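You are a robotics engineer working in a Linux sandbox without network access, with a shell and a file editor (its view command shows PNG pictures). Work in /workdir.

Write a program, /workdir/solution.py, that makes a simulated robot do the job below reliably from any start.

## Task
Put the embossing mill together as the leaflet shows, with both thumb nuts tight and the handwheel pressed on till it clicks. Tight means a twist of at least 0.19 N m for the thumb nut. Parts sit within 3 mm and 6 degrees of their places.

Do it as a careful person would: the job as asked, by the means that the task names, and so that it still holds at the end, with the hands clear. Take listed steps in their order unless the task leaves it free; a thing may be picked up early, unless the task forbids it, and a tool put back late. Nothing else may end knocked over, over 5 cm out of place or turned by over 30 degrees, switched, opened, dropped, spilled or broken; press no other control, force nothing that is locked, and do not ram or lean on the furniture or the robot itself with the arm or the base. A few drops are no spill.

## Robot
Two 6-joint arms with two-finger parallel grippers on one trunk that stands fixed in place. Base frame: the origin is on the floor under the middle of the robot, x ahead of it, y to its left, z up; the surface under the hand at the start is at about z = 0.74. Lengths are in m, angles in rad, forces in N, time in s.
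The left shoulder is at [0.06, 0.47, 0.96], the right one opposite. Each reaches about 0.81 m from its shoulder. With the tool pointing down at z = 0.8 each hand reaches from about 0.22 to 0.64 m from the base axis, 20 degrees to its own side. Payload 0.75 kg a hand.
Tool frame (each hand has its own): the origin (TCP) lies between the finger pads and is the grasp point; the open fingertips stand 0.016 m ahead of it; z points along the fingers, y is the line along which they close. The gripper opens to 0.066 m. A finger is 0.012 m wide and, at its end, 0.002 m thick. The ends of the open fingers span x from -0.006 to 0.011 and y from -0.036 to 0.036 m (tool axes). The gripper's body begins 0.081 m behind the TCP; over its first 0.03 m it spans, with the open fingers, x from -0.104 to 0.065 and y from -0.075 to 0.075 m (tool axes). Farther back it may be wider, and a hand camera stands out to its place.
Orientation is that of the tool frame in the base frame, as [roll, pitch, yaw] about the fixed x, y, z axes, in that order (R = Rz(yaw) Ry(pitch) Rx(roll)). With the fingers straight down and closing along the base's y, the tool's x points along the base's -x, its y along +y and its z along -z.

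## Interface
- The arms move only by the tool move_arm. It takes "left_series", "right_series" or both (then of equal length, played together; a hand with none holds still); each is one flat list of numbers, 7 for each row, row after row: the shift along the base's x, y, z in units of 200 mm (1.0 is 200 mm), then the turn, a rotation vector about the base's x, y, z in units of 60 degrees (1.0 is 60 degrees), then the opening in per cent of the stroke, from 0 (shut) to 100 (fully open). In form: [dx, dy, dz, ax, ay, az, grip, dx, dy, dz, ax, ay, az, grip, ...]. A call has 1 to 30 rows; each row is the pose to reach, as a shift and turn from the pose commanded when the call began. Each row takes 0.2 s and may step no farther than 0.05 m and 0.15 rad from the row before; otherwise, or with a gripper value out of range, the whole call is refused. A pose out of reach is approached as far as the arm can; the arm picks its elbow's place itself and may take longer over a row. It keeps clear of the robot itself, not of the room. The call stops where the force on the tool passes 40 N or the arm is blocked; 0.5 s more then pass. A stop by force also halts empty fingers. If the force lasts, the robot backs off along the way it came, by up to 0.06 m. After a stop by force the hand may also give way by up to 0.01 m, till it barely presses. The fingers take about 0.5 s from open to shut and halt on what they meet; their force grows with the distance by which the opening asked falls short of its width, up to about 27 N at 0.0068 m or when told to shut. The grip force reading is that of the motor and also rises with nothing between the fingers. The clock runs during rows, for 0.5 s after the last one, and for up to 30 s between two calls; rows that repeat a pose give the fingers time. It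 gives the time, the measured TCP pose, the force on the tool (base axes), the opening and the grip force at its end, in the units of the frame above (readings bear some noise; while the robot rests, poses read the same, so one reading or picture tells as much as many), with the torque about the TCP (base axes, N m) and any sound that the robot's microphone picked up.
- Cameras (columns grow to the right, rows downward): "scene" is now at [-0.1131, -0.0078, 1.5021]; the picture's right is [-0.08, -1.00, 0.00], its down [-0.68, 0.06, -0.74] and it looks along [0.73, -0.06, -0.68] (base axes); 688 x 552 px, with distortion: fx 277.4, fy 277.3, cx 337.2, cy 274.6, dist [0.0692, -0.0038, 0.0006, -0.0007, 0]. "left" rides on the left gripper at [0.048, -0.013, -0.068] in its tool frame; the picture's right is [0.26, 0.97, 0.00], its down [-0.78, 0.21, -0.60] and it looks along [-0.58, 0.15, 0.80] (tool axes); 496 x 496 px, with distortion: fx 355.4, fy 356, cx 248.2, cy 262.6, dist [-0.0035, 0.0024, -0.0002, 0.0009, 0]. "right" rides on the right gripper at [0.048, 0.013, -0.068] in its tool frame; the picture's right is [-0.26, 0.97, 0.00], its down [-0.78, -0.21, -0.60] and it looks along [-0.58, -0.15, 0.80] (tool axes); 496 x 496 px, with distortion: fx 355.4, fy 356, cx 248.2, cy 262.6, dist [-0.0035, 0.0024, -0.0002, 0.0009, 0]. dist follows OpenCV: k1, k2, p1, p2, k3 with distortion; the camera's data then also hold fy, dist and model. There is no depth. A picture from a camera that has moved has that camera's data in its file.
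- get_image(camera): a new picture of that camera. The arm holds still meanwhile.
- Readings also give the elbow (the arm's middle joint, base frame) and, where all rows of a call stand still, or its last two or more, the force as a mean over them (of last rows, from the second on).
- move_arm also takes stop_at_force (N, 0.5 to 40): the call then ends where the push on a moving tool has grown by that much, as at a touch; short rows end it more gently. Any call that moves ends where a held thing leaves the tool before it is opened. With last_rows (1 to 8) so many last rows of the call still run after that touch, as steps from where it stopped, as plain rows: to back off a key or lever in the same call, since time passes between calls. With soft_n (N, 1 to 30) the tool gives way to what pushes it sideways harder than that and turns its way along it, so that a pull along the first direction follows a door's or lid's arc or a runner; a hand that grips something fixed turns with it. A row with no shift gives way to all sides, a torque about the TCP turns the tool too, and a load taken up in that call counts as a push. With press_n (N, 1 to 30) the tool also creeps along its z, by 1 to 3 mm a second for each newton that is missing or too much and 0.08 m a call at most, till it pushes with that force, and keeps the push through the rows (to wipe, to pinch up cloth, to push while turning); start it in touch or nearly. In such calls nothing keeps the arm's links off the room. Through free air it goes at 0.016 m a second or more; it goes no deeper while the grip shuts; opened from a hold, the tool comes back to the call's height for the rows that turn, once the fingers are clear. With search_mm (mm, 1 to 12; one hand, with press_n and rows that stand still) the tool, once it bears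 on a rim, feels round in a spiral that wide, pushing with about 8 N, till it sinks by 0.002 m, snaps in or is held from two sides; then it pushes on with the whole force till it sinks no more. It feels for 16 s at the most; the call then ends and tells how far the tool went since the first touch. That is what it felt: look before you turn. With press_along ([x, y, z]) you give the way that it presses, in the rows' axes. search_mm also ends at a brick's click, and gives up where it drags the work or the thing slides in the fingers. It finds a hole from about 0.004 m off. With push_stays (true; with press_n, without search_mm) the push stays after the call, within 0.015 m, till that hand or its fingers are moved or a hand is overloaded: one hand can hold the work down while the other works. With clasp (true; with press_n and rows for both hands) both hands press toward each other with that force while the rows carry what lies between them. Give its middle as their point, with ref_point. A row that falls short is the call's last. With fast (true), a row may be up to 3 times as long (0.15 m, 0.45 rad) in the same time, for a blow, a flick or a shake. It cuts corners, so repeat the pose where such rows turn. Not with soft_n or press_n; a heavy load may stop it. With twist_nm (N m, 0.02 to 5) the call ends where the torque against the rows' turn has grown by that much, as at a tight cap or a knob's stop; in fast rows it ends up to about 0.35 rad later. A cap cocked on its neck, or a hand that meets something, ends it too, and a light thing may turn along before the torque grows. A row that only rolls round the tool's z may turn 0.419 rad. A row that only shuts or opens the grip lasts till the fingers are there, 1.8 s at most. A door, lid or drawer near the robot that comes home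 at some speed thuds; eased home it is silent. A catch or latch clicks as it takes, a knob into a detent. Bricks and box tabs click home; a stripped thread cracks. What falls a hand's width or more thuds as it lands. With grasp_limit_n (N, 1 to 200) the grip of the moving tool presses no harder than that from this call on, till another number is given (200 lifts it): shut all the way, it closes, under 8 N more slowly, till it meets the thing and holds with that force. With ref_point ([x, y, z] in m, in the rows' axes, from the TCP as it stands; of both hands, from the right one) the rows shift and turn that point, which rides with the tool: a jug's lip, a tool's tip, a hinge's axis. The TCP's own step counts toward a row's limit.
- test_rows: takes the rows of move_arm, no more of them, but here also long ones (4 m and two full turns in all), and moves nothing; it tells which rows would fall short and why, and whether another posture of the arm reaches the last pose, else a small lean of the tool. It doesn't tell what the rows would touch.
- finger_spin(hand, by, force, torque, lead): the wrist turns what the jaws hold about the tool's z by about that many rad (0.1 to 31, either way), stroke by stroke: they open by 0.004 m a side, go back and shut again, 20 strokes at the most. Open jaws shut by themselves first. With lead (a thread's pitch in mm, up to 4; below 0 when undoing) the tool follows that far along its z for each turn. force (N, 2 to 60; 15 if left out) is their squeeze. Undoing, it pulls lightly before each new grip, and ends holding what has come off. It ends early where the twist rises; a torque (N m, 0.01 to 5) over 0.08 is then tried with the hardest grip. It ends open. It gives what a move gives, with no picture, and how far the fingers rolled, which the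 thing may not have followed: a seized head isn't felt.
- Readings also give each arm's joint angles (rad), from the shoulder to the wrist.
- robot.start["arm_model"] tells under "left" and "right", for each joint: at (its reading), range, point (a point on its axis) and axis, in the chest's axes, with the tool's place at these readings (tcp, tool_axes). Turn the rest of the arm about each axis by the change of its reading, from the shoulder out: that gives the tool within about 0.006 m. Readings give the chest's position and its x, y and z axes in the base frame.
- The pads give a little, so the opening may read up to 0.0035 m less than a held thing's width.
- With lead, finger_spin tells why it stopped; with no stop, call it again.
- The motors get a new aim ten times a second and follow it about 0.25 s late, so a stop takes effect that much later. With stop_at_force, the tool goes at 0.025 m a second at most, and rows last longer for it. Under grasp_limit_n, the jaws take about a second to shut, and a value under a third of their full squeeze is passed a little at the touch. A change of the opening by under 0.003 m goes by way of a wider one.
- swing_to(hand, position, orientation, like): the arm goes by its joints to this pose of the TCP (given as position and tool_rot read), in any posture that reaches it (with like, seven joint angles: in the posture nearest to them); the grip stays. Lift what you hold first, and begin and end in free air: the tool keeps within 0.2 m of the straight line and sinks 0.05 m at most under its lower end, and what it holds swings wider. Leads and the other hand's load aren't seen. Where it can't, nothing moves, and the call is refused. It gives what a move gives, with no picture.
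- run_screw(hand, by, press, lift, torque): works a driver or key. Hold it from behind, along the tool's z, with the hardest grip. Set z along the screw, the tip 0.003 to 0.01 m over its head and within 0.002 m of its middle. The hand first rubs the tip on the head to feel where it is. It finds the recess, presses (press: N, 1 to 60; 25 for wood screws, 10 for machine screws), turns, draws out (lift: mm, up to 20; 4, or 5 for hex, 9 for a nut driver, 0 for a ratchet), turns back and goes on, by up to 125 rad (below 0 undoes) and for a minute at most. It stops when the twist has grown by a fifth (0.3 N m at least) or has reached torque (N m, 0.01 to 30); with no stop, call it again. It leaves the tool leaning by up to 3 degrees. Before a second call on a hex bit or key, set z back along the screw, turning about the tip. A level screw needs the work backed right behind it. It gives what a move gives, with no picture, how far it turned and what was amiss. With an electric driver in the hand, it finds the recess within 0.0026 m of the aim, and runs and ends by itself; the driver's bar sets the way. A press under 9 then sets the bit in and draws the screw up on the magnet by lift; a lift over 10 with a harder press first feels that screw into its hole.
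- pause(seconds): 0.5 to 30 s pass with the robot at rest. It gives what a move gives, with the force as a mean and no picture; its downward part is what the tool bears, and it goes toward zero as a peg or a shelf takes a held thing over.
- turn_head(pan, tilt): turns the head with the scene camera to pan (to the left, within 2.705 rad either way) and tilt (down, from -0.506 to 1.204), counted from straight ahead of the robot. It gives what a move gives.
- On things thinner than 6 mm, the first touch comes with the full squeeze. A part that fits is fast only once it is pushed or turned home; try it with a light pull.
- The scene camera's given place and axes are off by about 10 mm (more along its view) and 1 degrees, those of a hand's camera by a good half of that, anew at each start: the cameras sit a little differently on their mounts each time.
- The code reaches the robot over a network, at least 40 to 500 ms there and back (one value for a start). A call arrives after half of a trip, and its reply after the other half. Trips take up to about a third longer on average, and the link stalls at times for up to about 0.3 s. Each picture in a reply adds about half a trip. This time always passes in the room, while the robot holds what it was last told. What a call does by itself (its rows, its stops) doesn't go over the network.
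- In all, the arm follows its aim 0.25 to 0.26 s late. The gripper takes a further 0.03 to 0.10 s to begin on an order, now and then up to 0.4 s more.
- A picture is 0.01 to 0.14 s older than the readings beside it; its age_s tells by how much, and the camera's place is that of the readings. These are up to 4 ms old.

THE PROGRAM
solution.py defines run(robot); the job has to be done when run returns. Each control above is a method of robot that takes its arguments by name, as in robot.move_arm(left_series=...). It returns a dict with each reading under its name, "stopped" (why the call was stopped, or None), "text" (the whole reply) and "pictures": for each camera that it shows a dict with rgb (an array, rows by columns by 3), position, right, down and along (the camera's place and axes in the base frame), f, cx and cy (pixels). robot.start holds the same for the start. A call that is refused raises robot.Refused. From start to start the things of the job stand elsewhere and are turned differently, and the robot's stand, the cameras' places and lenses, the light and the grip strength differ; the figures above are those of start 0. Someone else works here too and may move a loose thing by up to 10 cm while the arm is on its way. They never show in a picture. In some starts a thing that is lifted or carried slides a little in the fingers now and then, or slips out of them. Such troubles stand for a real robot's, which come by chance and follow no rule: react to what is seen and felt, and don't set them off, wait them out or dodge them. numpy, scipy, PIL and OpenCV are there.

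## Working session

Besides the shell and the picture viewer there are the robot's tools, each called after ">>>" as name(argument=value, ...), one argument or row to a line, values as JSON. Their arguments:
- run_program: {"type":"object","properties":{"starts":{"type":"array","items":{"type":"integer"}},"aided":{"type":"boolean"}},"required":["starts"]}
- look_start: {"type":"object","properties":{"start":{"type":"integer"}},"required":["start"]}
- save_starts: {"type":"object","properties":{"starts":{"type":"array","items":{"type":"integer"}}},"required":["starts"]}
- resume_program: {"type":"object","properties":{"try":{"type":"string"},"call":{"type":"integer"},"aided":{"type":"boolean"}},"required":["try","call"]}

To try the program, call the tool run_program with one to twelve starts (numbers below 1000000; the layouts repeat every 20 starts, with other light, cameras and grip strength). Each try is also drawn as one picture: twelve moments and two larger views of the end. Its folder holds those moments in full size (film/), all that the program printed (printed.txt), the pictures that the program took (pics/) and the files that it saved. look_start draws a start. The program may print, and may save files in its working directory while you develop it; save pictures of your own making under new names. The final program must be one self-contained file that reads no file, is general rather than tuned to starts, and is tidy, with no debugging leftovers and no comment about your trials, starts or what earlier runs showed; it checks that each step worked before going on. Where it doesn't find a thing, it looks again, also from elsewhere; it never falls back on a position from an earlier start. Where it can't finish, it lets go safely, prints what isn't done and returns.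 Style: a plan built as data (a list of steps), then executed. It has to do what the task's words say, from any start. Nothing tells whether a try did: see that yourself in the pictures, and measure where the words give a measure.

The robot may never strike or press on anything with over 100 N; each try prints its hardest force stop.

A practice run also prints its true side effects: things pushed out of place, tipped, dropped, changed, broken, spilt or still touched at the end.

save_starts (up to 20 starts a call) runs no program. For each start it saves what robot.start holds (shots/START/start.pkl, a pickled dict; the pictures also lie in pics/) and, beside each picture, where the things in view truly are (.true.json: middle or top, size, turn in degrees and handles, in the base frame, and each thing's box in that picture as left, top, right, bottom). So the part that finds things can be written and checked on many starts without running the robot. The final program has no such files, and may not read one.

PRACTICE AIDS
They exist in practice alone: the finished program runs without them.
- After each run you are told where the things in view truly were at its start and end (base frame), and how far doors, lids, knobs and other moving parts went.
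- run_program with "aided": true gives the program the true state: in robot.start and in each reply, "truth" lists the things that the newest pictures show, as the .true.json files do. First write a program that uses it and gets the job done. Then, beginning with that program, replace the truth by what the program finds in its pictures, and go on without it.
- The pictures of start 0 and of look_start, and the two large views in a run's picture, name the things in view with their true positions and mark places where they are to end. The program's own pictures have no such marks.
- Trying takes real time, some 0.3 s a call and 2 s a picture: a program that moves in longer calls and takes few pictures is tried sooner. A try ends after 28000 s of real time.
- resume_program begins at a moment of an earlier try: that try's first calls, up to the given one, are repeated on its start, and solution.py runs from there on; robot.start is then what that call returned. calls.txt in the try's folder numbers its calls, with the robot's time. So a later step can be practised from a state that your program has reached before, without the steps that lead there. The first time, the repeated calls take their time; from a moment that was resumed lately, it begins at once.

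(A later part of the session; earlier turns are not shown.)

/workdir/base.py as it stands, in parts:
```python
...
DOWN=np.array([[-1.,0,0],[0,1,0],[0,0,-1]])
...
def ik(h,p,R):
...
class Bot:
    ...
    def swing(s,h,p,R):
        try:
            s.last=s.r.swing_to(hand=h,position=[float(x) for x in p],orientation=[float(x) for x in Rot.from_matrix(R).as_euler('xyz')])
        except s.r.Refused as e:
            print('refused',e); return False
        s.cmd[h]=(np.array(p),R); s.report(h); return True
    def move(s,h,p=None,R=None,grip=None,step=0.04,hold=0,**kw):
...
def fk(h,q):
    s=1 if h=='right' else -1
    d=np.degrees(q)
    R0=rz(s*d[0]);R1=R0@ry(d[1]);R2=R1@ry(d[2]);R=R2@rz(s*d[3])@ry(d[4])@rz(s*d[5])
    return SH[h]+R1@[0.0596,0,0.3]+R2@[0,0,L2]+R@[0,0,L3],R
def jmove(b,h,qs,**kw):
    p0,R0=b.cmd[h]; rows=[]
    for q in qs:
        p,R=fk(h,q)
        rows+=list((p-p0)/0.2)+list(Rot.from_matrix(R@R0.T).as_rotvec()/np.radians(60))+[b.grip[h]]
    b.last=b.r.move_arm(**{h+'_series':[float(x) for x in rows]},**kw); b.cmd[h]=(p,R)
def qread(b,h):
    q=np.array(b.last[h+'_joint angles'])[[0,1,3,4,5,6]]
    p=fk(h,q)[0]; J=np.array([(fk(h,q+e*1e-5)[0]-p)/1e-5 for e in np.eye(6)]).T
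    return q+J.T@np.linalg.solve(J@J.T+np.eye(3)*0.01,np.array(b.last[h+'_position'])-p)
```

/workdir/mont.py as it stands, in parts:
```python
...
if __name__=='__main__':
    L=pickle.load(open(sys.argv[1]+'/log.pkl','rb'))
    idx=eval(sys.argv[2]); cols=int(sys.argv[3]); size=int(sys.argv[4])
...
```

>>> run_program(
  starts=[0],
)

```text
start 0: the program ran to its end; ended at 119 s after 45 calls; force stops 0; side effects: none; picture: runs/008_start0/film.png
truly, at the start (base frame, m): mill frame middle [0.528, -0.072, 0.797], turned -82.0 degrees; rubber roller middle [0.676, 0.172, 0.764], turned -180.0 degrees; brass roller middle [0.606, 0.161, 0.764], turned -180.0 degrees; bronze bearing middle [0.495, -0.225, 0.762], turned -90.0 degrees; pressure block middle [0.495, -0.34, 0.76], turned -90.0 degrees; clamp bar middle [0.58, -0.23, 0.758], turned -90.0 degrees; feed table middle [0.509, 0.226, 0.758], turned -90.0 degrees; bronze bearing middle [0.495, -0.282, 0.762], turned -90.0 degrees; pressure block middle [0.495, -0.397, 0.76], turned -90.0 degrees; clamp bar middle [0.58, -0.285, 0.758], turned -90.0 degrees; feed table middle [0.509, 0.116, 0.758], turned -90.0 degrees; thumb nut middle [0.665, -0.232, 0.755], turned 90.0 degrees; thumb nut middle [0.665, -0.294, 0.755], turned 90.0 degrees; handwheel middle [0.619, -0.381, 0.774], turned 0.0 degrees; bearing board middle [0.58, -0.31, 0.749], turned -90.0 degrees; roller board middle [0.584, 0.171, 0.747], turned -90.0 degrees
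truly, at the end (base frame, m): mill frame middle [0.528, -0.072, 0.797], turned -82.0 degrees; rubber roller middle [0.676, 0.172, 0.764], turned -180.0 degrees; brass roller middle [0.606, 0.161, 0.764], turned -180.0 degrees; bronze bearing middle [0.495, -0.225, 0.762], turned -90.0 degrees; pressure block middle [0.495, -0.34, 0.76], turned -90.0 degrees; clamp bar middle [0.58, -0.23, 0.758], turned -90.0 degrees; feed table middle [0.509, 0.226, 0.758], turned -90.0 degrees; bronze bearing middle [0.495, -0.282, 0.762], turned -90.0 degrees; pressure block middle [0.495, -0.397, 0.76], turned -90.0 degrees; clamp bar middle [0.58, -0.285, 0.758], turned -90.0 degrees; feed table middle [0.509, 0.116, 0.758], turned -90.0 degrees; thumb nut middle [0.665, -0.232, 0.755], turned 90.0 degrees; thumb nut middle [0.665, -0.294, 0.755], turned 90.0 degrees; handwheel middle [0.619, -0.381, 0.774], turned 0.0 degrees; bearing board middle [0.58, -0.31, 0.749], turned -90.0 degrees; roller board middle [0.584, 0.171, 0.747], turned -90.0 degrees
7.0, -0.5]
[-1  1 -1 -1  1  1] [-12  22 -26 -16  25  18] [  6.6 -11.7  22.2 -10.8  -3.8   5. ] [-3.8, -5.1, 0.0]
[ 1  1  1 -1 -1 -1] [ 11   1  30  -1 -27 -19] [  1.9 -10.6  12.1 -12.   -7.1  10. ] [2.2, 1.8, 1.2]
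[-1 -1 -1  1  1  1] [-14 -20 -34  24  28  19] [  4.3  17.8  18.6 -11.9  -3.2   5. ] [0.7, 1.4, -2.5]
right cmd [ 0.55 -0.3   0.94] err mm [-3.  -3.6  0.6] deg [-0.   0.1 -0.4] F [-5.8, -2.1, -1.1] w 0.0663  []
right cmd [ 0.55 -0.3   0.86] err mm [1.6 1.5 5.8] deg [ 0.4 -0.7 -0.1] F [1.6, 0.2, 2.1] w 0.0663  []
[ 1 -1 -1  1  1  1] [4 0 2 7 0 7] [ -2.5  15.3  18.6  -4.1 -12.8  -1.7] [2.9, 1.1, -3.2]
[-1  1  1 -1 -1 -1] [-13  16  37 -17 -24 -21] [  0.1 -16.8  15.4   3.1 -12.6   1.3] [0.8, 0.7, 0.5]
[-1  1  1  1 -1 -1] [ 0  4  2 16  2 -2] [  0.1 -13.2  17.4  -4.9 -10.5  -0.7] [-3.1, -1.1, 0.7]
[ 1 -1 -1 -1  1  1] [ 14 -21 -34 -16  25  25] [-2.3 14.1 23.7  3.  -9.1  0.3] [0.8, 1.2, -3.0]
[ 1  1  1  1 -1  1] [  2  17  31  19 -26  -2] [ -0.3 -17.3  14.6  -2.  -11.3  -1.7] [1.6, 0.1, 2.3]
[-1 -1 -1 -1  1 -1] [-12 -15 -29 -19  21 -21] [  3.3  15.5  25.4   2.8 -14.    1.3] [-0.4, 0.6, -2.5]
[-1 -1 -1  1 -1  1] [ -2  -3  -8  17 -16  21] [ 1.6 12.9 17.2 -4.  -6.  -1.7] [0.6, -0.2, -2.9]
[ 1  1  1 -1  1 -1] [ 15  20  33 -21  19 -17] [  0.1 -14.7   9.9  -0.9 -11.    5.3] [1.4, 0.7, 1.6]
[-1  1 -1 -1 -1  1] [-14   4 -23   0 -22  14] [  2.1 -11.2  26.5  -0.9  -9.4  -4.7] [-5.5, -1.5, 0.4]
[ 1 -1  1  1  1 -1] [ 14 -24  27  21  16 -14] [ -0.2  12.8  13.6  -4.  -17.7   5.3] [6.5, 3.5, -1.6]
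[ 1 -1  1  1 -1 -1] [  1   0   0   2 -18  -4] [  0.5  12.7  13.4  -1.8 -11.5   1.3] [6.4, 2.3, -1.6]
[-1  1 -1 -1  1  1] [-16  19 -22 -23  16  18] [  0.5 -15.8  31.1  -0.8 -19.4  -4.7] [-5.5, -2.2, 0.9]
[-1 -1  1 -1  1  1] [ -1 -19  19   0  11   1] [-0.1 13.6 10.1 -1.  -8.6 -3.7] [6.2, 2.2, -1.5]
[ 1  1 -1  1 -1 -1] [ 13  18 -24  27 -22 -24] [ -3.3 -16.6  26.3   1.6  -6.4  -3.7] [-5.8, -2.5, 0.8]
[ 1 -1 -1  1 -1  1] [  1 -12 -10   0   2  23] [-2.3 18.9 16.1  1.9 -4.5 -4.7] [3.5, 0.9, -1.7]
[-1  1  1 -1  1 -1] [-11  15  32 -25  16 -14] [  3.  -13.6   8.5   0.7 -12.2   5.3] [1.5, 1.0, 1.1]
[-1 -1  1  1  1  1] [ -1 -19   3  21   6  14] [ 1.5 15.5 11.5 -2.1 -5.9 -4.7] [4.4, 1.6, -1.8]
[ 1  1 -1 -1 -1 -1] [ 11  19 -29 -17 -21 -20] [ -3.9 -13.2  22.5   5.1  -3.4  -0.7] [-6.3, -1.7, 0.9]
[-1  1  1 -1 -1 -1] [-10   1  31  -4 -11   0] [  2.  -12.6  13.5   1.  -14.6  -0.7] [2.5, 0.8, 1.6]
[ 1 -1 -1  1  1  1] [ 11 -19 -29  23  27  18] [ -3.4  16.1  24.8   0.3 -11.7  -6.7] [1.1, 0.2, -2.0]
```

```bash
cd /workdir; head -18 runs/008_start0/printed.txt
```

```text
left cmd [0.36 0.3  1.  ] err mm [ 3.1 -0.1  1.3] deg [-0.   0.6  0.1] F [4.3, -2.2, 1.0] w 0.066  []
right cmd [ 0.32 -0.04  0.94] err mm [-2.5 -4.6 -2.3] deg [-0.3 -0.3  0.5] F [-3.2, -5.2, -0.8] w 0.0663  []
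right cmd [ 0.32 -0.04  0.86] err mm [-0.6 -1.8  4.5] deg [ 0.1 -0.6  0.1] F [0.8, 1.8, 1.9] w 0.0663  []
[ 1 -1 -1 -1 -1  1] [  5   2 -21 -14  -3  12] [  0.1   8.6  13.5 -11.    3.7   3. ] [-0.6, -0.2, -1.4]
[-1  1  1  1  1 -1] [-12  23  36  20  12 -19] [  4.2 -16.4   9.  -14.9  -8.7   8. ] [0.6, 0.6, 2.0]
[-1 -1 -1  1  1  1] [ -1 -10 -39   5  11  21] [  3.4  21.8  10.1 -10.2   2.2   5. ] [1.6, 2.1, -2.5]
[ 1  1  1 -1 -1 -1] [ 14  14  35 -25 -28 -19] [  1.2 -11.7   5.1 -11.3  -2.1  10. ] [0.7, 0.9, 1.2]
[ 1 -1  1 -1  1 -1] [  1 -18   1  -1  23  -2] [  1.8  18.    6.5 -12.1  -3.4   8. ] [3.1, 4.4, -1.7]
[-1  1 -1  1 -1  1] [ -9  21 -27  17 -19  26] [  8.6  -9.5  19.2 -19.1   1.5  10. ] [-2.7, -4.4, 0.1]
[-1  1 -1  1 -1 -1] [ -4   1  -6   4  -2 -21] [  4.5  -8.2  13.6 -15.6  -0.7  13. ] [-2.7, -4.3, 0.9]
[ 1 -1  1 -1  1  1] [ 11 -21  27 -16  25  16] [-0.1 18.5  1.1 -7.1  0.1  5. ] [3.8, 6.7, -1.4]
[ 1 -1  1  1  1 -1] [  3  -5  10  10  -5 -14] [  2.7  13.3  11.  -21.1  -5.2  15. ] [3.0, 4.5, -1.3]
[-1  1 -1 -1 -1  1] [-14  25 -33 -14 -18  10] [  5.1  -9.9  18.4 -11.3   1.    1. ] [-3.2, -4.6, 1.0]
[-1  1  1  1  1  1] [ 0  1 27 21 18  7] [  5.2  -9.1   5.1 -14.3  -4.9   8. ] [-0.5, 2.2, 0.8]
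[ 1 -1 -1 -1 -1 -1] [ 11 -18 -33 -21 -14 -19] [ -0.1  21.4  11.8 -11.1   5.1  13. ] [1.3, 0.7, -3.7]
[-1 -1 -1 -1 -1 -1] [-7 -5  0 -5 -6 -3] [  8.6  16.7  11.7 -16.2  -0.6  10. ] [1.2, 2.3, -2.7]
[1 1 1 1 1 1] [12 18 35 19 18 27] [  4.6 -13.2   7.  -21.2  -6.4  13. ] [0.4, 1.1, 2.1]
[1 1 1 1 1 1] [0 1 1 0 1 0] [  4.7 -12.6   7.9 -21.1  -5.6  13. ] [-0.1, 0.2, 1.9]
```

```bash
cd /workdir; cat > ex1.py <<'E'
BAND=np.array([2,14,4.5,2.5,2.5,3])*1e-3
class Servo:
    def __init__(s,b,h):
        s.b=b;s.h=h;s.qc=ik(h,*b.cmd[h]);s.u=np.zeros(6);s.q=qread(b,h)
    def step(s,dq,rows=2,mask=None):
        sg=np.sign(dq)*(np.abs(dq)>0.0004)
        jump=np.where(sg!=0,sg*BAND-s.u,0)
        jump=np.where(np.abs(jump)>BAND*0.6,jump*0.85,jump)
        dq=dq*(sg!=0)
        jmove(s.b,s.h,[s.qc+jump+dq*t for t in np.linspace(0,1,rows+1)[1:]]+[s.qc+jump+dq])
        s.qc=s.qc+jump+dq
        q=qread(s.b,s.h); s.u=np.clip(s.u+jump+dq-(q-s.q),-BAND,BAND)
        moved=np.abs(q-s.q)>0.003
        s.u=np.where(moved,np.sign(q-s.q)*BAND,s.u)
        s.q=q
    def err(s,p,R):
        pm=np.array(s.b.last[s.h+'_position']); Rm=fk(s.h,s.q)[1]
        return np.r_[p-pm,Rot.from_matrix(R@Rm.T).as_rotvec()]
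    def jac(s):
        p,R=fk(s.h,s.q)
        return np.array([np.r_[f[0]-p,Rot.from_matrix(f[1]@R.T).as_rotvec()]/1e-5 for f in (fk(s.h,s.q+e*1e-5) for e in np.eye(6))]).T
    def solve(s,e,W):
        J=s.jac()*W[:,None]
        return np.linalg.solve(J.T@J+np.diag((BAND/0.003/0.012)**2*0.1),J.T@(e*W))
def run(robot):
    b=Bot(robot)
    b.move('left',[0.36,0.30,1.0],DOWN)
    h='right'; rng=np.random.default_rng(2)
    b.swing(h,[0.32,-0.04,0.94],DOWN); b.move(h,[0.32,-0.04,0.87],DOWN)
    s=Servo(b,h); s.u[1]=BAND[1]
    W=1/np.array([.0002,.0002,.0007,.008,.008,.008])
    for k in range(8):
        P=np.array([0.32,-0.04,0.86])+rng.uniform(-3e-3,3e-3,3); out=''
        for i in range(7):
            e=s.err(P,DOWN); out+=' (%.1f %.1f %.1f|%.1f)'%(*(e[:3]*1e3),np.degrees(np.linalg.norm(e[3:])))
            if np.hypot(e[0],e[1])<0.00025 and abs(e[2])<0.001: break
            s.step(s.solve(e,W))
        print(out)
        if k%2:
            out='down'
            for i in range(6):
                P=P-[0,0,0.003]; s.step(s.solve(s.err(P,DOWN),W),rows=3)
                e=s.err(P,DOWN); out+=' (%.1f %.1f %.1f|%.1f)'%(*(e[:3]*1e3),np.degrees(np.linalg.norm(e[3:])))
            print(out)
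E
cat base.py ex1.py > solution.py
```

```text
(no output)
```

>>> run_program(
  starts=[0],
)

```text
start 0: the program ran to its end; ended at 109 s after 78 calls; force stops 0; side effects: none; picture: runs/009_start0/film.png
truly, at the start (base frame, m): mill frame middle [0.528, -0.072, 0.797], turned -82.0 degrees; rubber roller middle [0.676, 0.172, 0.764], turned -180.0 degrees; brass roller middle [0.606, 0.161, 0.764], turned -180.0 degrees; bronze bearing middle [0.495, -0.225, 0.762], turned -90.0 degrees; pressure block middle [0.495, -0.34, 0.76], turned -90.0 degrees; clamp bar middle [0.58, -0.23, 0.758], turned -90.0 degrees; feed table middle [0.509, 0.226, 0.758], turned -90.0 degrees; bronze bearing middle [0.495, -0.282, 0.762], turned -90.0 degrees; pressure block middle [0.495, -0.397, 0.76], turned -90.0 degrees; clamp bar middle [0.58, -0.285, 0.758], turned -90.0 degrees; feed table middle [0.509, 0.116, 0.758], turned -90.0 degrees; thumb nut middle [0.665, -0.232, 0.755], turned 90.0 degrees; thumb nut middle [0.665, -0.294, 0.755], turned 90.0 degrees; handwheel middle [0.619, -0.381, 0.774], turned 0.0 degrees; bearing board middle [0.58, -0.31, 0.749], turned -90.0 degrees; roller board middle [0.584, 0.171, 0.747], turned -90.0 degrees
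truly, at the end (base frame, m): mill frame middle [0.528, -0.072, 0.797], turned -82.0 degrees; rubber roller middle [0.676, 0.172, 0.764], turned -180.0 degrees; brass roller middle [0.606, 0.161, 0.764], turned -180.0 degrees; bronze bearing middle [0.495, -0.225, 0.762], turned -90.0 degrees; pressure block middle [0.495, -0.34, 0.76], turned -90.0 degrees; clamp bar middle [0.58, -0.23, 0.758], turned -90.0 degrees; feed table middle [0.509, 0.226, 0.758], turned -90.0 degrees; bronze bearing middle [0.495, -0.282, 0.762], turned -90.0 degrees; pressure block middle [0.495, -0.397, 0.76], turned -90.0 degrees; clamp bar middle [0.58, -0.285, 0.758], turned -90.0 degrees; feed table middle [0.509, 0.116, 0.758], turned -90.0 degrees; thumb nut middle [0.665, -0.232, 0.755], turned 90.0 degrees; thumb nut middle [0.665, -0.294, 0.755], turned 90.0 degrees; handwheel middle [0.619, -0.381, 0.774], turned 0.0 degrees; roller board middle [0.584, 0.171, 0.747], turned -90.0 degrees; bearing board middle [0.58, -0.31, 0.749], turned -90.0 degrees
left cmd [0.36 0.3  1.  ] err mm [ 3.1 -0.1  1.3] deg [-0.   0.6  0.1] F [4.3, -2.2, 1.0] w 0.066  []
right cmd [ 0.32 -0.04  0.94] err mm [-4.4 -3.  -7.9] deg [-1.2  0.9  0.4] F [-2.9, -4.7, 0.0] w 0.0663  []
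right cmd [ 0.32 -0.04  0.87] err mm [-1.3 -0.5 -3.3] deg [-0.4  0.4  0.1] F [0.7, 2.0, 2.0] w 0.0663  []
 (-0.1 -0.7 -4.8|0.7) (0.2 1.8 4.1|0.3) (1.4 1.5 0.4|0.5) (0.9 0.1 -0.6|0.3) (-1.0 -0.6 -0.8|0.3) (-1.0 -0.2 -0.4|0.3) (-0.4 -0.0 0.3|0.2)
 (-0.0 2.8 -0.4|0.3) (-0.2 0.4 -0.4|0.1) (0.1 -0.6 -0.4|0.2) (-0.1 -0.9 -0.4|0.3) (0.8 0.1 1.2|0.3) (-0.4 0.8 1.1|0.3) (-0.1 0.6 0.6|0.2)
down (-0.3 -0.8 -0.2|0.5) (1.6 0.0 0.4|0.2) (0.5 -1.1 -0.9|0.3) (-0.7 -0.1 -0.5|0.4) (-0.2 -0.5 -0.1|0.4) (0.7 1.0 1.4|0.2)
 (1.2 -2.3 16.6|0.2) (2.5 1.7 3.0|1.1) (-1.4 -1.3 -1.7|0.2) (-0.8 -1.1 -2.1|0.1) (-1.0 -1.1 -2.2|0.1) (0.2 0.6 2.2|0.1) (0.6 1.9 1.1|0.4)
 (2.7 3.2 -1.0|0.2) (1.3 1.4 0.6|0.4) (-0.4 -0.3 0.1|0.5) (0.0 0.3 -0.4|0.2) (-0.7 -0.3 -0.2|0.2) (0.4 0.5 1.1|0.5) (-1.3 -0.0 1.0|0.2)
down (0.3 -0.8 -2.1|0.2) (0.0 -0.7 -0.3|0.2) (-0.4 0.4 1.2|0.3) (1.3 0.9 1.8|0.3) (-0.8 -0.1 -0.1|0.5) (0.1 0.6 -1.3|0.2)
 (-1.2 1.2 18.3|0.2) (1.4 1.7 3.5|0.9) (-0.0 0.0 -0.1|0.3)
 (1.2 1.8 1.5|0.3) (-0.4 -1.5 -1.7|0.5) (-1.0 -0.3 -0.6|0.5) (0.6 0.1 0.3|0.3) (0.7 0.3 0.5|0.2) (0.4 0.4 0.8|0.2) (-0.8 0.0 0.4|0.1)
down (-0.0 -1.4 -3.0|0.5) (-0.0 0.3 0.5|0.1) (0.2 0.7 1.2|0.3) (-0.8 1.0 1.9|0.5) (1.0 0.4 -0.9|0.2) (0.6 0.1 -0.4|0.4)
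 (-0.9 -4.6 15.6|0.4) (-0.9 0.2 1.6|0.7) (-0.5 -1.3 -1.0|0.2) (0.3 -0.2 -0.2|0.3) (0.2 -0.4 -0.0|0.2) (-0.3 0.9 0.4|0.6) (1.3 -0.8 -0.6|0.2)
 (0.4 3.9 2.4|0.2) (2.5 2.5 2.5|0.4) (-0.6 -1.4 -0.5|0.4) (-0.5 -0.9 -0.3|0.2) (-0.0 0.3 0.6|0.1) (0.4 0.4 -0.5|0.2) (-1.4 -1.0 -0.6|0.5)
down (0.3 0.4 0.2|0.2) (-0.7 -1.2 -2.1|0.5) (0.3 -0.5 -0.4|0.4) (0.1 0.9 0.8|0.5) (0.5 0.3 1.2|0.1) (0.6 0.1 -0.4|0.2)
```

```bash
cd /workdir; cat > ex1.py <<'E'
def run(robot):
    b=Bot(robot)
    b.move('left',[0.36,0.30,1.0],DOWN)
    h='right'
    b.swing(h,[0.32,-0.04,0.94],DOWN); b.move(h,[0.32,-0.04,0.87],DOWN)
    q0=ik(h,*b.cmd[h]); E=np.eye(6)
    def show(t,q): print(t,np.round((qread(b,h)-q)*1e3,1),np.round((np.array(b.last[h+'_position'])-[0.32,-0.04,0.87])*1e3,1))
    for k in range(5):
        jmove(b,h,[q0+E[0]*2e-5*k]); show('tiny',q0)
    for k in range(14):
        q=q0+E[0]*1e-3*k; jmove(b,h,[q]); show('j0 %d'%k,q0)
    for k in range(4):
        for s in (1,0):
            q=q0+E[0]*0.02*s; jmove(b,h,[q]*3); show('AB %d'%s,q)
    for k in range(10):
        q=q0+E[4]*2e-3*k; jmove(b,h,[q]); show('j4 %d'%k,q0)
E
cat base.py ex1.py > solution.py
```

```text
(no output)
```

>>> run_program(
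  starts=[0],
)

```text
start 0: the program ran to its end; ended at 42 s after 40 calls; force stops 0; side effects: none; picture: runs/010_start0/film.png
truly, at the start (base frame, m): mill frame middle [0.528, -0.072, 0.797], turned -82.0 degrees; rubber roller middle [0.676, 0.172, 0.764], turned -180.0 degrees; brass roller middle [0.606, 0.161, 0.764], turned -180.0 degrees; bronze bearing middle [0.495, -0.225, 0.762], turned -90.0 degrees; pressure block middle [0.495, -0.34, 0.76], turned -90.0 degrees; clamp bar middle [0.58, -0.23, 0.758], turned -90.0 degrees; feed table middle [0.509, 0.226, 0.758], turned -90.0 degrees; bronze bearing middle [0.495, -0.282, 0.762], turned -90.0 degrees; pressure block middle [0.495, -0.397, 0.76], turned -90.0 degrees; clamp bar middle [0.58, -0.285, 0.758], turned -90.0 degrees; feed table middle [0.509, 0.116, 0.758], turned -90.0 degrees; thumb nut middle [0.665, -0.232, 0.755], turned 90.0 degrees; thumb nut middle [0.665, -0.294, 0.755], turned 90.0 degrees; handwheel middle [0.619, -0.381, 0.774], turned 0.0 degrees; bearing board middle [0.58, -0.31, 0.749], turned -90.0 degrees; roller board middle [0.584, 0.171, 0.747], turned -90.0 degrees
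truly, at the end (base frame, m): mill frame middle [0.528, -0.072, 0.797], turned -82.0 degrees; rubber roller middle [0.676, 0.172, 0.764], turned -180.0 degrees; brass roller middle [0.606, 0.161, 0.764], turned -180.0 degrees; bronze bearing middle [0.495, -0.225, 0.762], turned -90.0 degrees; pressure block middle [0.495, -0.34, 0.76], turned -90.0 degrees; clamp bar middle [0.58, -0.23, 0.758], turned -90.0 degrees; feed table middle [0.509, 0.226, 0.758], turned -90.0 degrees; bronze bearing middle [0.495, -0.282, 0.762], turned -90.0 degrees; pressure block middle [0.495, -0.397, 0.76], turned -90.0 degrees; clamp bar middle [0.58, -0.285, 0.758], turned -90.0 degrees; feed table middle [0.509, 0.116, 0.758], turned -90.0 degrees; thumb nut middle [0.665, -0.232, 0.755], turned 90.0 degrees; thumb nut middle [0.665, -0.294, 0.755], turned 90.0 degrees; handwheel middle [0.619, -0.381, 0.774], turned 0.0 degrees; roller board middle [0.584, 0.171, 0.747], turned -90.0 degrees; bearing board middle [0.58, -0.31, 0.749], turned -90.0 degrees
left cmd [0.36 0.3  1.  ] err mm [ 3.  -0.3  1.3] deg [-0.   0.6  0.1] F [4.3, -2.1, 1.0] w 0.066  []
right cmd [ 0.32 -0.04  0.94] err mm [-3.9 -2.9 -7.9] deg [-1.1  0.8  0.5] F [-3.9, -6.3, -1.8] w 0.0663  []
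right cmd [ 0.32 -0.04  0.87] err mm [-1.9 -0.6 -3.1] deg [-0.4  0.4  0.4] F [0.7, 2.0, 2.0] w 0.0663  []
tiny [ 1.3  5.4  3.1  3.1  0.5 -6. ] [-1.9 -0.7 -3.6]
tiny [ 1.4  5.   4.6  3.1 -0.7 -6. ] [-2.  -0.8 -3.8]
tiny [ 1.2  5.4  4.9  3.1 -0.6 -6. ] [-2.  -1.  -4.1]
tiny [ 1.5  6.3  4.4  3.2 -0.5 -6. ] [-2.1 -0.9 -4.4]
tiny [ 1.4  6.8  4.6  3.1 -0.6 -6. ] [-2.1 -1.  -4.7]
j0 0 [ 1.3  6.7  5.6  3.1 -1.4 -6. ] [-2.1 -1.1 -4.9]
j0 1 [ 1.3  7.   6.   3.1 -1.1 -6. ] [-2.2 -1.3 -5.2]
j0 2 [ 1.3  7.2  6.3  3.1 -1.  -4. ] [-2.3 -1.4 -5.4]
j0 3 [ 1.2  7.3  6.5  3.1 -0.9 -4. ] [-2.3 -1.5 -5.5]
j0 4 [ 1.4  7.7  6.6  3.1 -1.  -4. ] [-2.4 -1.5 -5.7]
j0 5 [ 2.2  8.1  6.   2.7 -1.6 -1. ] [-2.5 -1.1 -5.8]
j0 6 [ 2.7  8.6  5.7  2.9 -1.2 -1. ] [-2.8 -1.  -5.9]
j0 7 [ 3.4  8.7  6.3  3.1 -0.8 -1. ] [-3.3 -1.  -6.1]
j0 8 [ 4.8  8.6  6.   2.3  0.  -1. ] [-3.8 -0.8 -6. ]
j0 9 [ 5.7 10.9  6.   1.9  1.9 -1. ] [-4.4 -1.1 -7.1]
j0 10 [ 7.1 12.3  5.9  1.7  1.6 -1. ] [-5.  -0.8 -7.8]
j0 11 [ 7.5 12.7  4.9  1.8  2.2 -1. ] [-5.1 -0.6 -7.7]
j0 12 [ 9.8 12.7  4.7  1.9  2.1 -1. ] [-6.1  0.1 -7.7]
j0 13 [ 9.9 12.8  4.5  2.   1.9 -1. ] [-6.1  0.2 -7.7]
AB 1 [-3.3 13.5  3.   1.9  3.9  1. ] [-9.   1.9 -7.6]
AB 0 [ 1.6 12.4  4.5  2.2  2.1 -1. ] [-2.6 -1.9 -7.5]
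AB 1 [-2.1 13.7  2.3  2.   4.2 -1. ] [-9.5  2.3 -7.5]
AB 0 [ 0.7 14.1  2.4  1.9  4.1 -1. ] [-2.1 -2.1 -7.7]
AB 1 [ 0.2 14.1  1.9  2.1  3.7 -1. ] [-10.4   3.1  -7.6]
AB 0 [ 1.1 13.9  2.   2.   3.9 -1. ] [-2.2 -1.8 -7.5]
AB 1 [ 0.4 14.1  2.3  2.1  2.1 -1. ] [-10.4   3.3  -7.7]
AB 0 [-0.1 15.2  1.9  2.3  1.2 -1. ] [-1.5 -1.7 -8.2]
j4 0 [-0.2 14.7  2.9  2.3  0.2 -1. ] [-1.5 -1.8 -8.2]
j4 1 [-0.2 14.9  2.9  2.3  0.1 -1. ] [-1.5 -1.8 -8.3]
j4 2 [-0.1 15.4  2.7  2.3 -0.2 -1. ] [-1.5 -1.7 -8.5]
j4 3 [-0.1 14.5  3.4  0.3  6.7 -1. ] [-2.  -3.2 -8.2]
j4 4 [-0.1 14.5  3.4  0.3  6.7 -1. ] [-2.  -3.2 -8.2]
j4 5 [ 0.3 14.7  3.4 -0.3  6.6 -1. ] [-2.  -3.2 -8.3]
j4 6 [-0.  14.5  3.5 -0.4 11.8 -1. ] [-2.4 -4.2 -8.2]
j4 7 [ 0.  14.6  3.3 -0.4 11.6 -1. ] [-2.4 -4.1 -8.2]
j4 8 [-0.  14.7  3.5 -0.4 11.7 -1. ] [-2.4 -4.2 -8.3]
j4 9 [-0.1 14.3  4.2  1.6 20.9 -1. ] [-3.7 -5.7 -8.2]
```

```bash
mkdir -p /workdir/src; cd /workdir; cat > src/a_geometry.py <<'E'
"""Puts the embossing mill together with two arms and their hand cameras.

All lengths are in mm, poses are 4x4 matrices.  Parts are found by fitting small
solid models to the edges in the pictures; every move near a part is steered by
such a fit.
"""
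from dataclasses import dataclass, field

import cv2
import numpy as np
from scipy.spatial.transform import Rotation

# ---------------------------------------------------------------- geometry

EX, EY, EZ = np.eye(3)


def unit(v):
    v = np.asarray(v, float)
    return v / (np.linalg.norm(v, axis=-1, keepdims=True) + 1e-12)


def rotation(vector):
    return Rotation.from_rotvec(vector).as_matrix()


def rotvec(matrix):
    return Rotation.from_matrix(matrix[:3, :3]).as_rotvec()


def pose(position=(0, 0, 0), axes=np.eye(3)):
    T = np.eye(4)
    T[:3, :3], T[:3, 3] = axes, position
    return T


def shift(x=0.0, y=0.0, z=0.0):
    return pose((x, y, z))


def turn(axis, degrees):
    return pose(axes=rotation(np.radians(degrees) * np.asarray(axis, float)))


def inv(T):
    return pose(-T[:3, :3].T @ T[:3, 3], T[:3, :3].T)


def apply(T, points):
    return np.asarray(points, float) @ T[:3, :3].T + T[:3, 3]


def nudged(T, twist):
    """T shifted by twist[:3] and turned about its own origin by twist[3:]."""
    return pose(T[:3, 3] + twist[:3], rotation(twist[3:]) @ T[:3, :3])


def difference(A, B):
    """The twist that takes B to A."""
    return np.r_[A[:3, 3] - B[:3, 3], rotvec(A[:3, :3] @ B[:3, :3].T)]


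def angle(a, b):
    return float(np.degrees(np.arccos(np.clip(unit(a) @ unit(b), -1, 1))))


def heading(T):
    return float(np.degrees(np.arctan2(T[1, 0], T[0, 0])))


def wrapped(degrees, period=360.0):
    return (degrees + period / 2) % period - period / 2


def spread(mm, degrees, axes=np.eye(3)):
    """Covariance of a twist, from standard deviations along and about the given axes."""
    sd = np.r_[np.broadcast_to(mm, 3), np.radians(np.broadcast_to(degrees, 3))]
    B = np.kron(np.eye(2), axes[:3, :3]) * sd
    return B @ B.T


def carried(cov, origin, point):
    """Covariance of a twist about origin, as a twist about another point."""
    A = np.eye(6)
    A[:3, 3:] = np.cross(np.eye(3), np.asarray(point) - origin).T
    return A @ cov @ A.T


E
cat > src/b_solids.py <<'E'
# ---------------------------------------------------------------- solid models

class Shape:
    """A union of convex solids, with points along its edges."""

    SIDES = 14

    def __init__(self, spacing=1.5):
        self.spacing = spacing
        self.solids, self.stuff, self.corners = [], [], []
        self.edges, self.cones = [], []

    def _solid(self, low, high, stuff):
        low, high = np.array(low, float), np.array(high, float)
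        points = np.r_[low, high]
        faces = [low, high] + [np.array([low[i - 1], low[i], high[i], high[i - 1]]) for i in range(len(low))]
        planes = []
        for face in faces:
            middle = face.mean(0)
            normal = unit(np.cross(face - middle, np.roll(face, -1, 0) - middle).sum(0))
            normal *= np.sign(normal @ (middle - points.mean(0)))
            planes.append(np.r_[normal, (points @ normal).max()])
        self.solids.append(np.array(planes + [planes[0]] * (self.SIDES + 2 - len(planes))))
        self.stuff.append(stuff)
        self.corners.append(points)

    def line(self, a, b):
        a, b = np.array(a, float), np.array(b, float)
        count = max(1, round(np.linalg.norm(b - a) / self.spacing - 0.3))
        along = (np.arange(count)[:, None] + 0.8) / (count + 0.6)
        self.edges.append(np.c_[a + along * (b - a), np.tile(unit(b - a), (count, 1)), np.zeros(count)])

    def circle(self, centre, axis, radius, mark=False):
        """A round edge; a mark is one that needs no crease in the solids, like the rim of a hole."""
        count = max(10, round(2 * np.pi * radius / self.spacing))
        out = self._ring(axis, count)
        self.edges.append(np.c_[np.array(centre) + radius * out, np.cross(axis, out), np.full(count, mark)])

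    @staticmethod
    def _ring(axis, count):
        u = np.roll(axis, 1)
        phase = np.arange(count)[:, None] * 2 * np.pi / count
        return np.cos(phase) * u + np.sin(phase) * np.cross(axis, u)

    def loft(self, low, high, stuff, edges=True):
        self._solid(low, high, stuff)
        for i in range(len(low) if edges else 0):
            self.line(low[i - 1], low[i])
            self.line(high[i - 1], high[i])
            self.line(low[i], high[i])

    def box(self, x, y, z, stuff, top=None, edges=True):
        """A box over the given spans; top gives other x and y spans for its upper face."""
        def face(x, y, z):
            return [(x[0], y[0], z), (x[1], y[0], z), (x[1], y[1], z), (x[0], y[1], z)]
        self.loft(face(x, y, z[0]), face(*(top or (x, y)), z[1]), stuff, edges)

    def lathe(self, origin, axis, profile, stuff):
        """A turned body; the profile lists (place along the axis, radius)."""
        ring = self._ring(axis, self.SIDES)
        for (s0, r0), (s1, r1) in zip(profile, profile[1:]):
            if s0 != s1:
                a, b = origin + s0 * axis, origin + s1 * axis
                self._solid(a + r0 * ring, b + r1 * ring, stuff)
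                self.cones.append((a, b, r0, r1))
        for s, r in profile:
            self.circle(origin + s * axis, axis, r)

    def done(self):
        self.planes = np.array(self.solids, np.float32)
        self.stuff = np.array(self.stuff)
        self.middles = np.array([(c.min(0) + c.max(0)) / 2 for c in self.corners])
        self.radii = np.array([np.linalg.norm(c - m, axis=1).max() for c, m in zip(self.corners, self.middles)])
        self.edges = np.concatenate(self.edges or [np.zeros((0, 7))])
        return self

    def outline(self, eye):
        """Edge points, their tangents and marks, with the outlines of round solids seen from eye."""
        found = [self.edges]
        for a, b, r0, r1 in self.cones:
            length, axis = np.linalg.norm(b - a), unit(b - a)
            height = (eye - a) @ axis
            across = eye - a - height * axis
            cos = np.clip((r0 + (r1 - r0) * height / length) / (np.linalg.norm(across) + 1e-9), -1, 1)
            count = max(1, round(length / self.spacing - 0.3))
            along = (np.arange(count)[:, None] + 0.8) / (count + 0.6)
            for side in (-1, 1):
                out = cos * unit(across) + side * np.sqrt(1 - cos * cos) * np.cross(axis, unit(across))
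                start, end = a + r0 * out, b + r1 * out
                found.append(np.c_[start + along * (end - start), np.tile(unit(end - start), (count, 1)),
                                   np.zeros(count)])
        found = np.concatenate(found)
        return found[:, :3], found[:, 3:6], found[:, 6] > 0

    def cast(self, eye, rays):
        """For unit rays from eye: distance, stuff and surface normal of the first hit."""
        distance, stuff, normal = np.full(len(rays), np.inf), np.zeros(len(rays), int), np.zeros((len(rays), 3))
        to = self.middles - eye
        ray, solid = np.nonzero((to * to).sum(1) - (rays @ to.T) ** 2 < self.radii ** 2)
        planes = self.planes[solid]
        rate = np.einsum('npk,nk->np', planes[..., :3], rays[ray].astype(np.float32)) + 1e-12
        t = (self.planes[..., 3] - self.planes[..., :3] @ eye.astype(np.float32))[solid] / rate
        entering = np.where(rate < 0, t, -np.inf)
        enter = entering.max(1, initial=-np.inf)
        hit = np.nonzero((enter > 0) & (enter < np.where(rate > 0, t, np.inf).min(1, initial=np.inf)))[0]
        hit = hit[np.argsort(-enter[hit])]
        distance[ray[hit]], stuff[ray[hit]] = enter[hit], self.stuff[solid[hit]]
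        normal[ray[hit]] = planes[hit, entering[hit].argmax(1), :3]
        return distance, stuff, normal

    def depth(self, points):
        """How far points lie inside the shape; outside it is negative."""
        return (self.planes[..., 3, None] - self.planes[..., :3] @ points.T.astype(np.float32)).min(1).max(0)


def cast(bodies, eye, rays):
    """The first hits among (shape, pose) pairs."""
    distance, stuff, normal = np.full(len(rays), np.inf), np.zeros(len(rays), int), np.zeros((len(rays), 3))
    for shape, T in bodies:
        d, s, n = shape.cast(apply(inv(T), eye), rays @ T[:3, :3])
        nearer = d < distance
        distance[nearer], stuff[nearer], normal[nearer] = d[nearer], s[nearer], n[nearer] @ T[:3, :3].T
    return distance, stuff, normal


E
cat > dev.py <<'E'
import pickle,json,glob,sys,time
def load_src(*names):
    for f in sorted(glob.glob('/workdir/src/*.py')):
        if not names or f.split('/')[-1][0] in names: exec(compile(open(f).read(),f,'exec'),globals())
load_src()
np.set_printoptions(precision=2,suppress=True,linewidth=170)
def logs(run): return pickle.load(open(glob.glob(f'/workdir/runs/{run}*')[0]+'/log.pkl','rb'))
def mont(ims,cols=3,size=None,out='/workdir/pics/m.png'):
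    if size: ims=[cv2.resize(i,(size,size),interpolation=cv2.INTER_CUBIC if size>i.shape[0] else cv2.INTER_AREA) for i in ims]
    ims=list(ims)
    while len(ims)%cols: ims.append(ims[0]*0)
    cv2.imwrite(out,np.vstack([np.hstack(ims[i:i+cols]) for i in range(0,len(ims),cols)]))
def zoom(rgb,c=None,half=248,size=600,gamma=0.7,pts=(),text=''):
    c=np.array([247.5,247.5] if c is None else c); k=size/(2*half)
    M=np.array([[k,0,size/2-k*c[0]],[0,k,size/2-k*c[1]]])
    im=cv2.warpAffine(np.ascontiguousarray(rgb[:,:,::-1]),M,(size,size),flags=cv2.INTER_CUBIC)
    im=(255*(im/255.)**gamma).astype(np.uint8)
    for P,col in pts:
        for p in np.array(P).reshape(-1,2):
            q=M[:,:2]@p+M[:,2]
            if np.isfinite(q).all() and abs(q).max()<5000: cv2.circle(im,(int(q[0]*16),int(q[1]*16)),14,col,-1,cv2.LINE_AA,4)
    if text: cv2.putText(im,text,(5,18),0,0.55,(0,0,255),2)
    return im
E
cat > t.py <<'E'
from dev import *
L=logs('005')
# zooms of the bearing and block for their shape
mont([zoom(L[0]['pic']['rgb'][::-1,::-1],(240,228),65),zoom(L[1]['pic']['rgb'][::-1,::-1],(288,226),65),zoom(L[3]['pic']['rgb'][::-1,::-1],(180,410),85),
      zoom(L[4]['pic']['rgb'][::-1,::-1],(237,248),60),zoom(L[1]['pic']['rgb'][::-1,::-1],(403,360),85,gamma=0.45),zoom(logs('004')[5]['pic']['rgb'][::-1,::-1],(280,330),110,gamma=0.55)],3,520)
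E
python3 t.py
```

```text
(no output)
```

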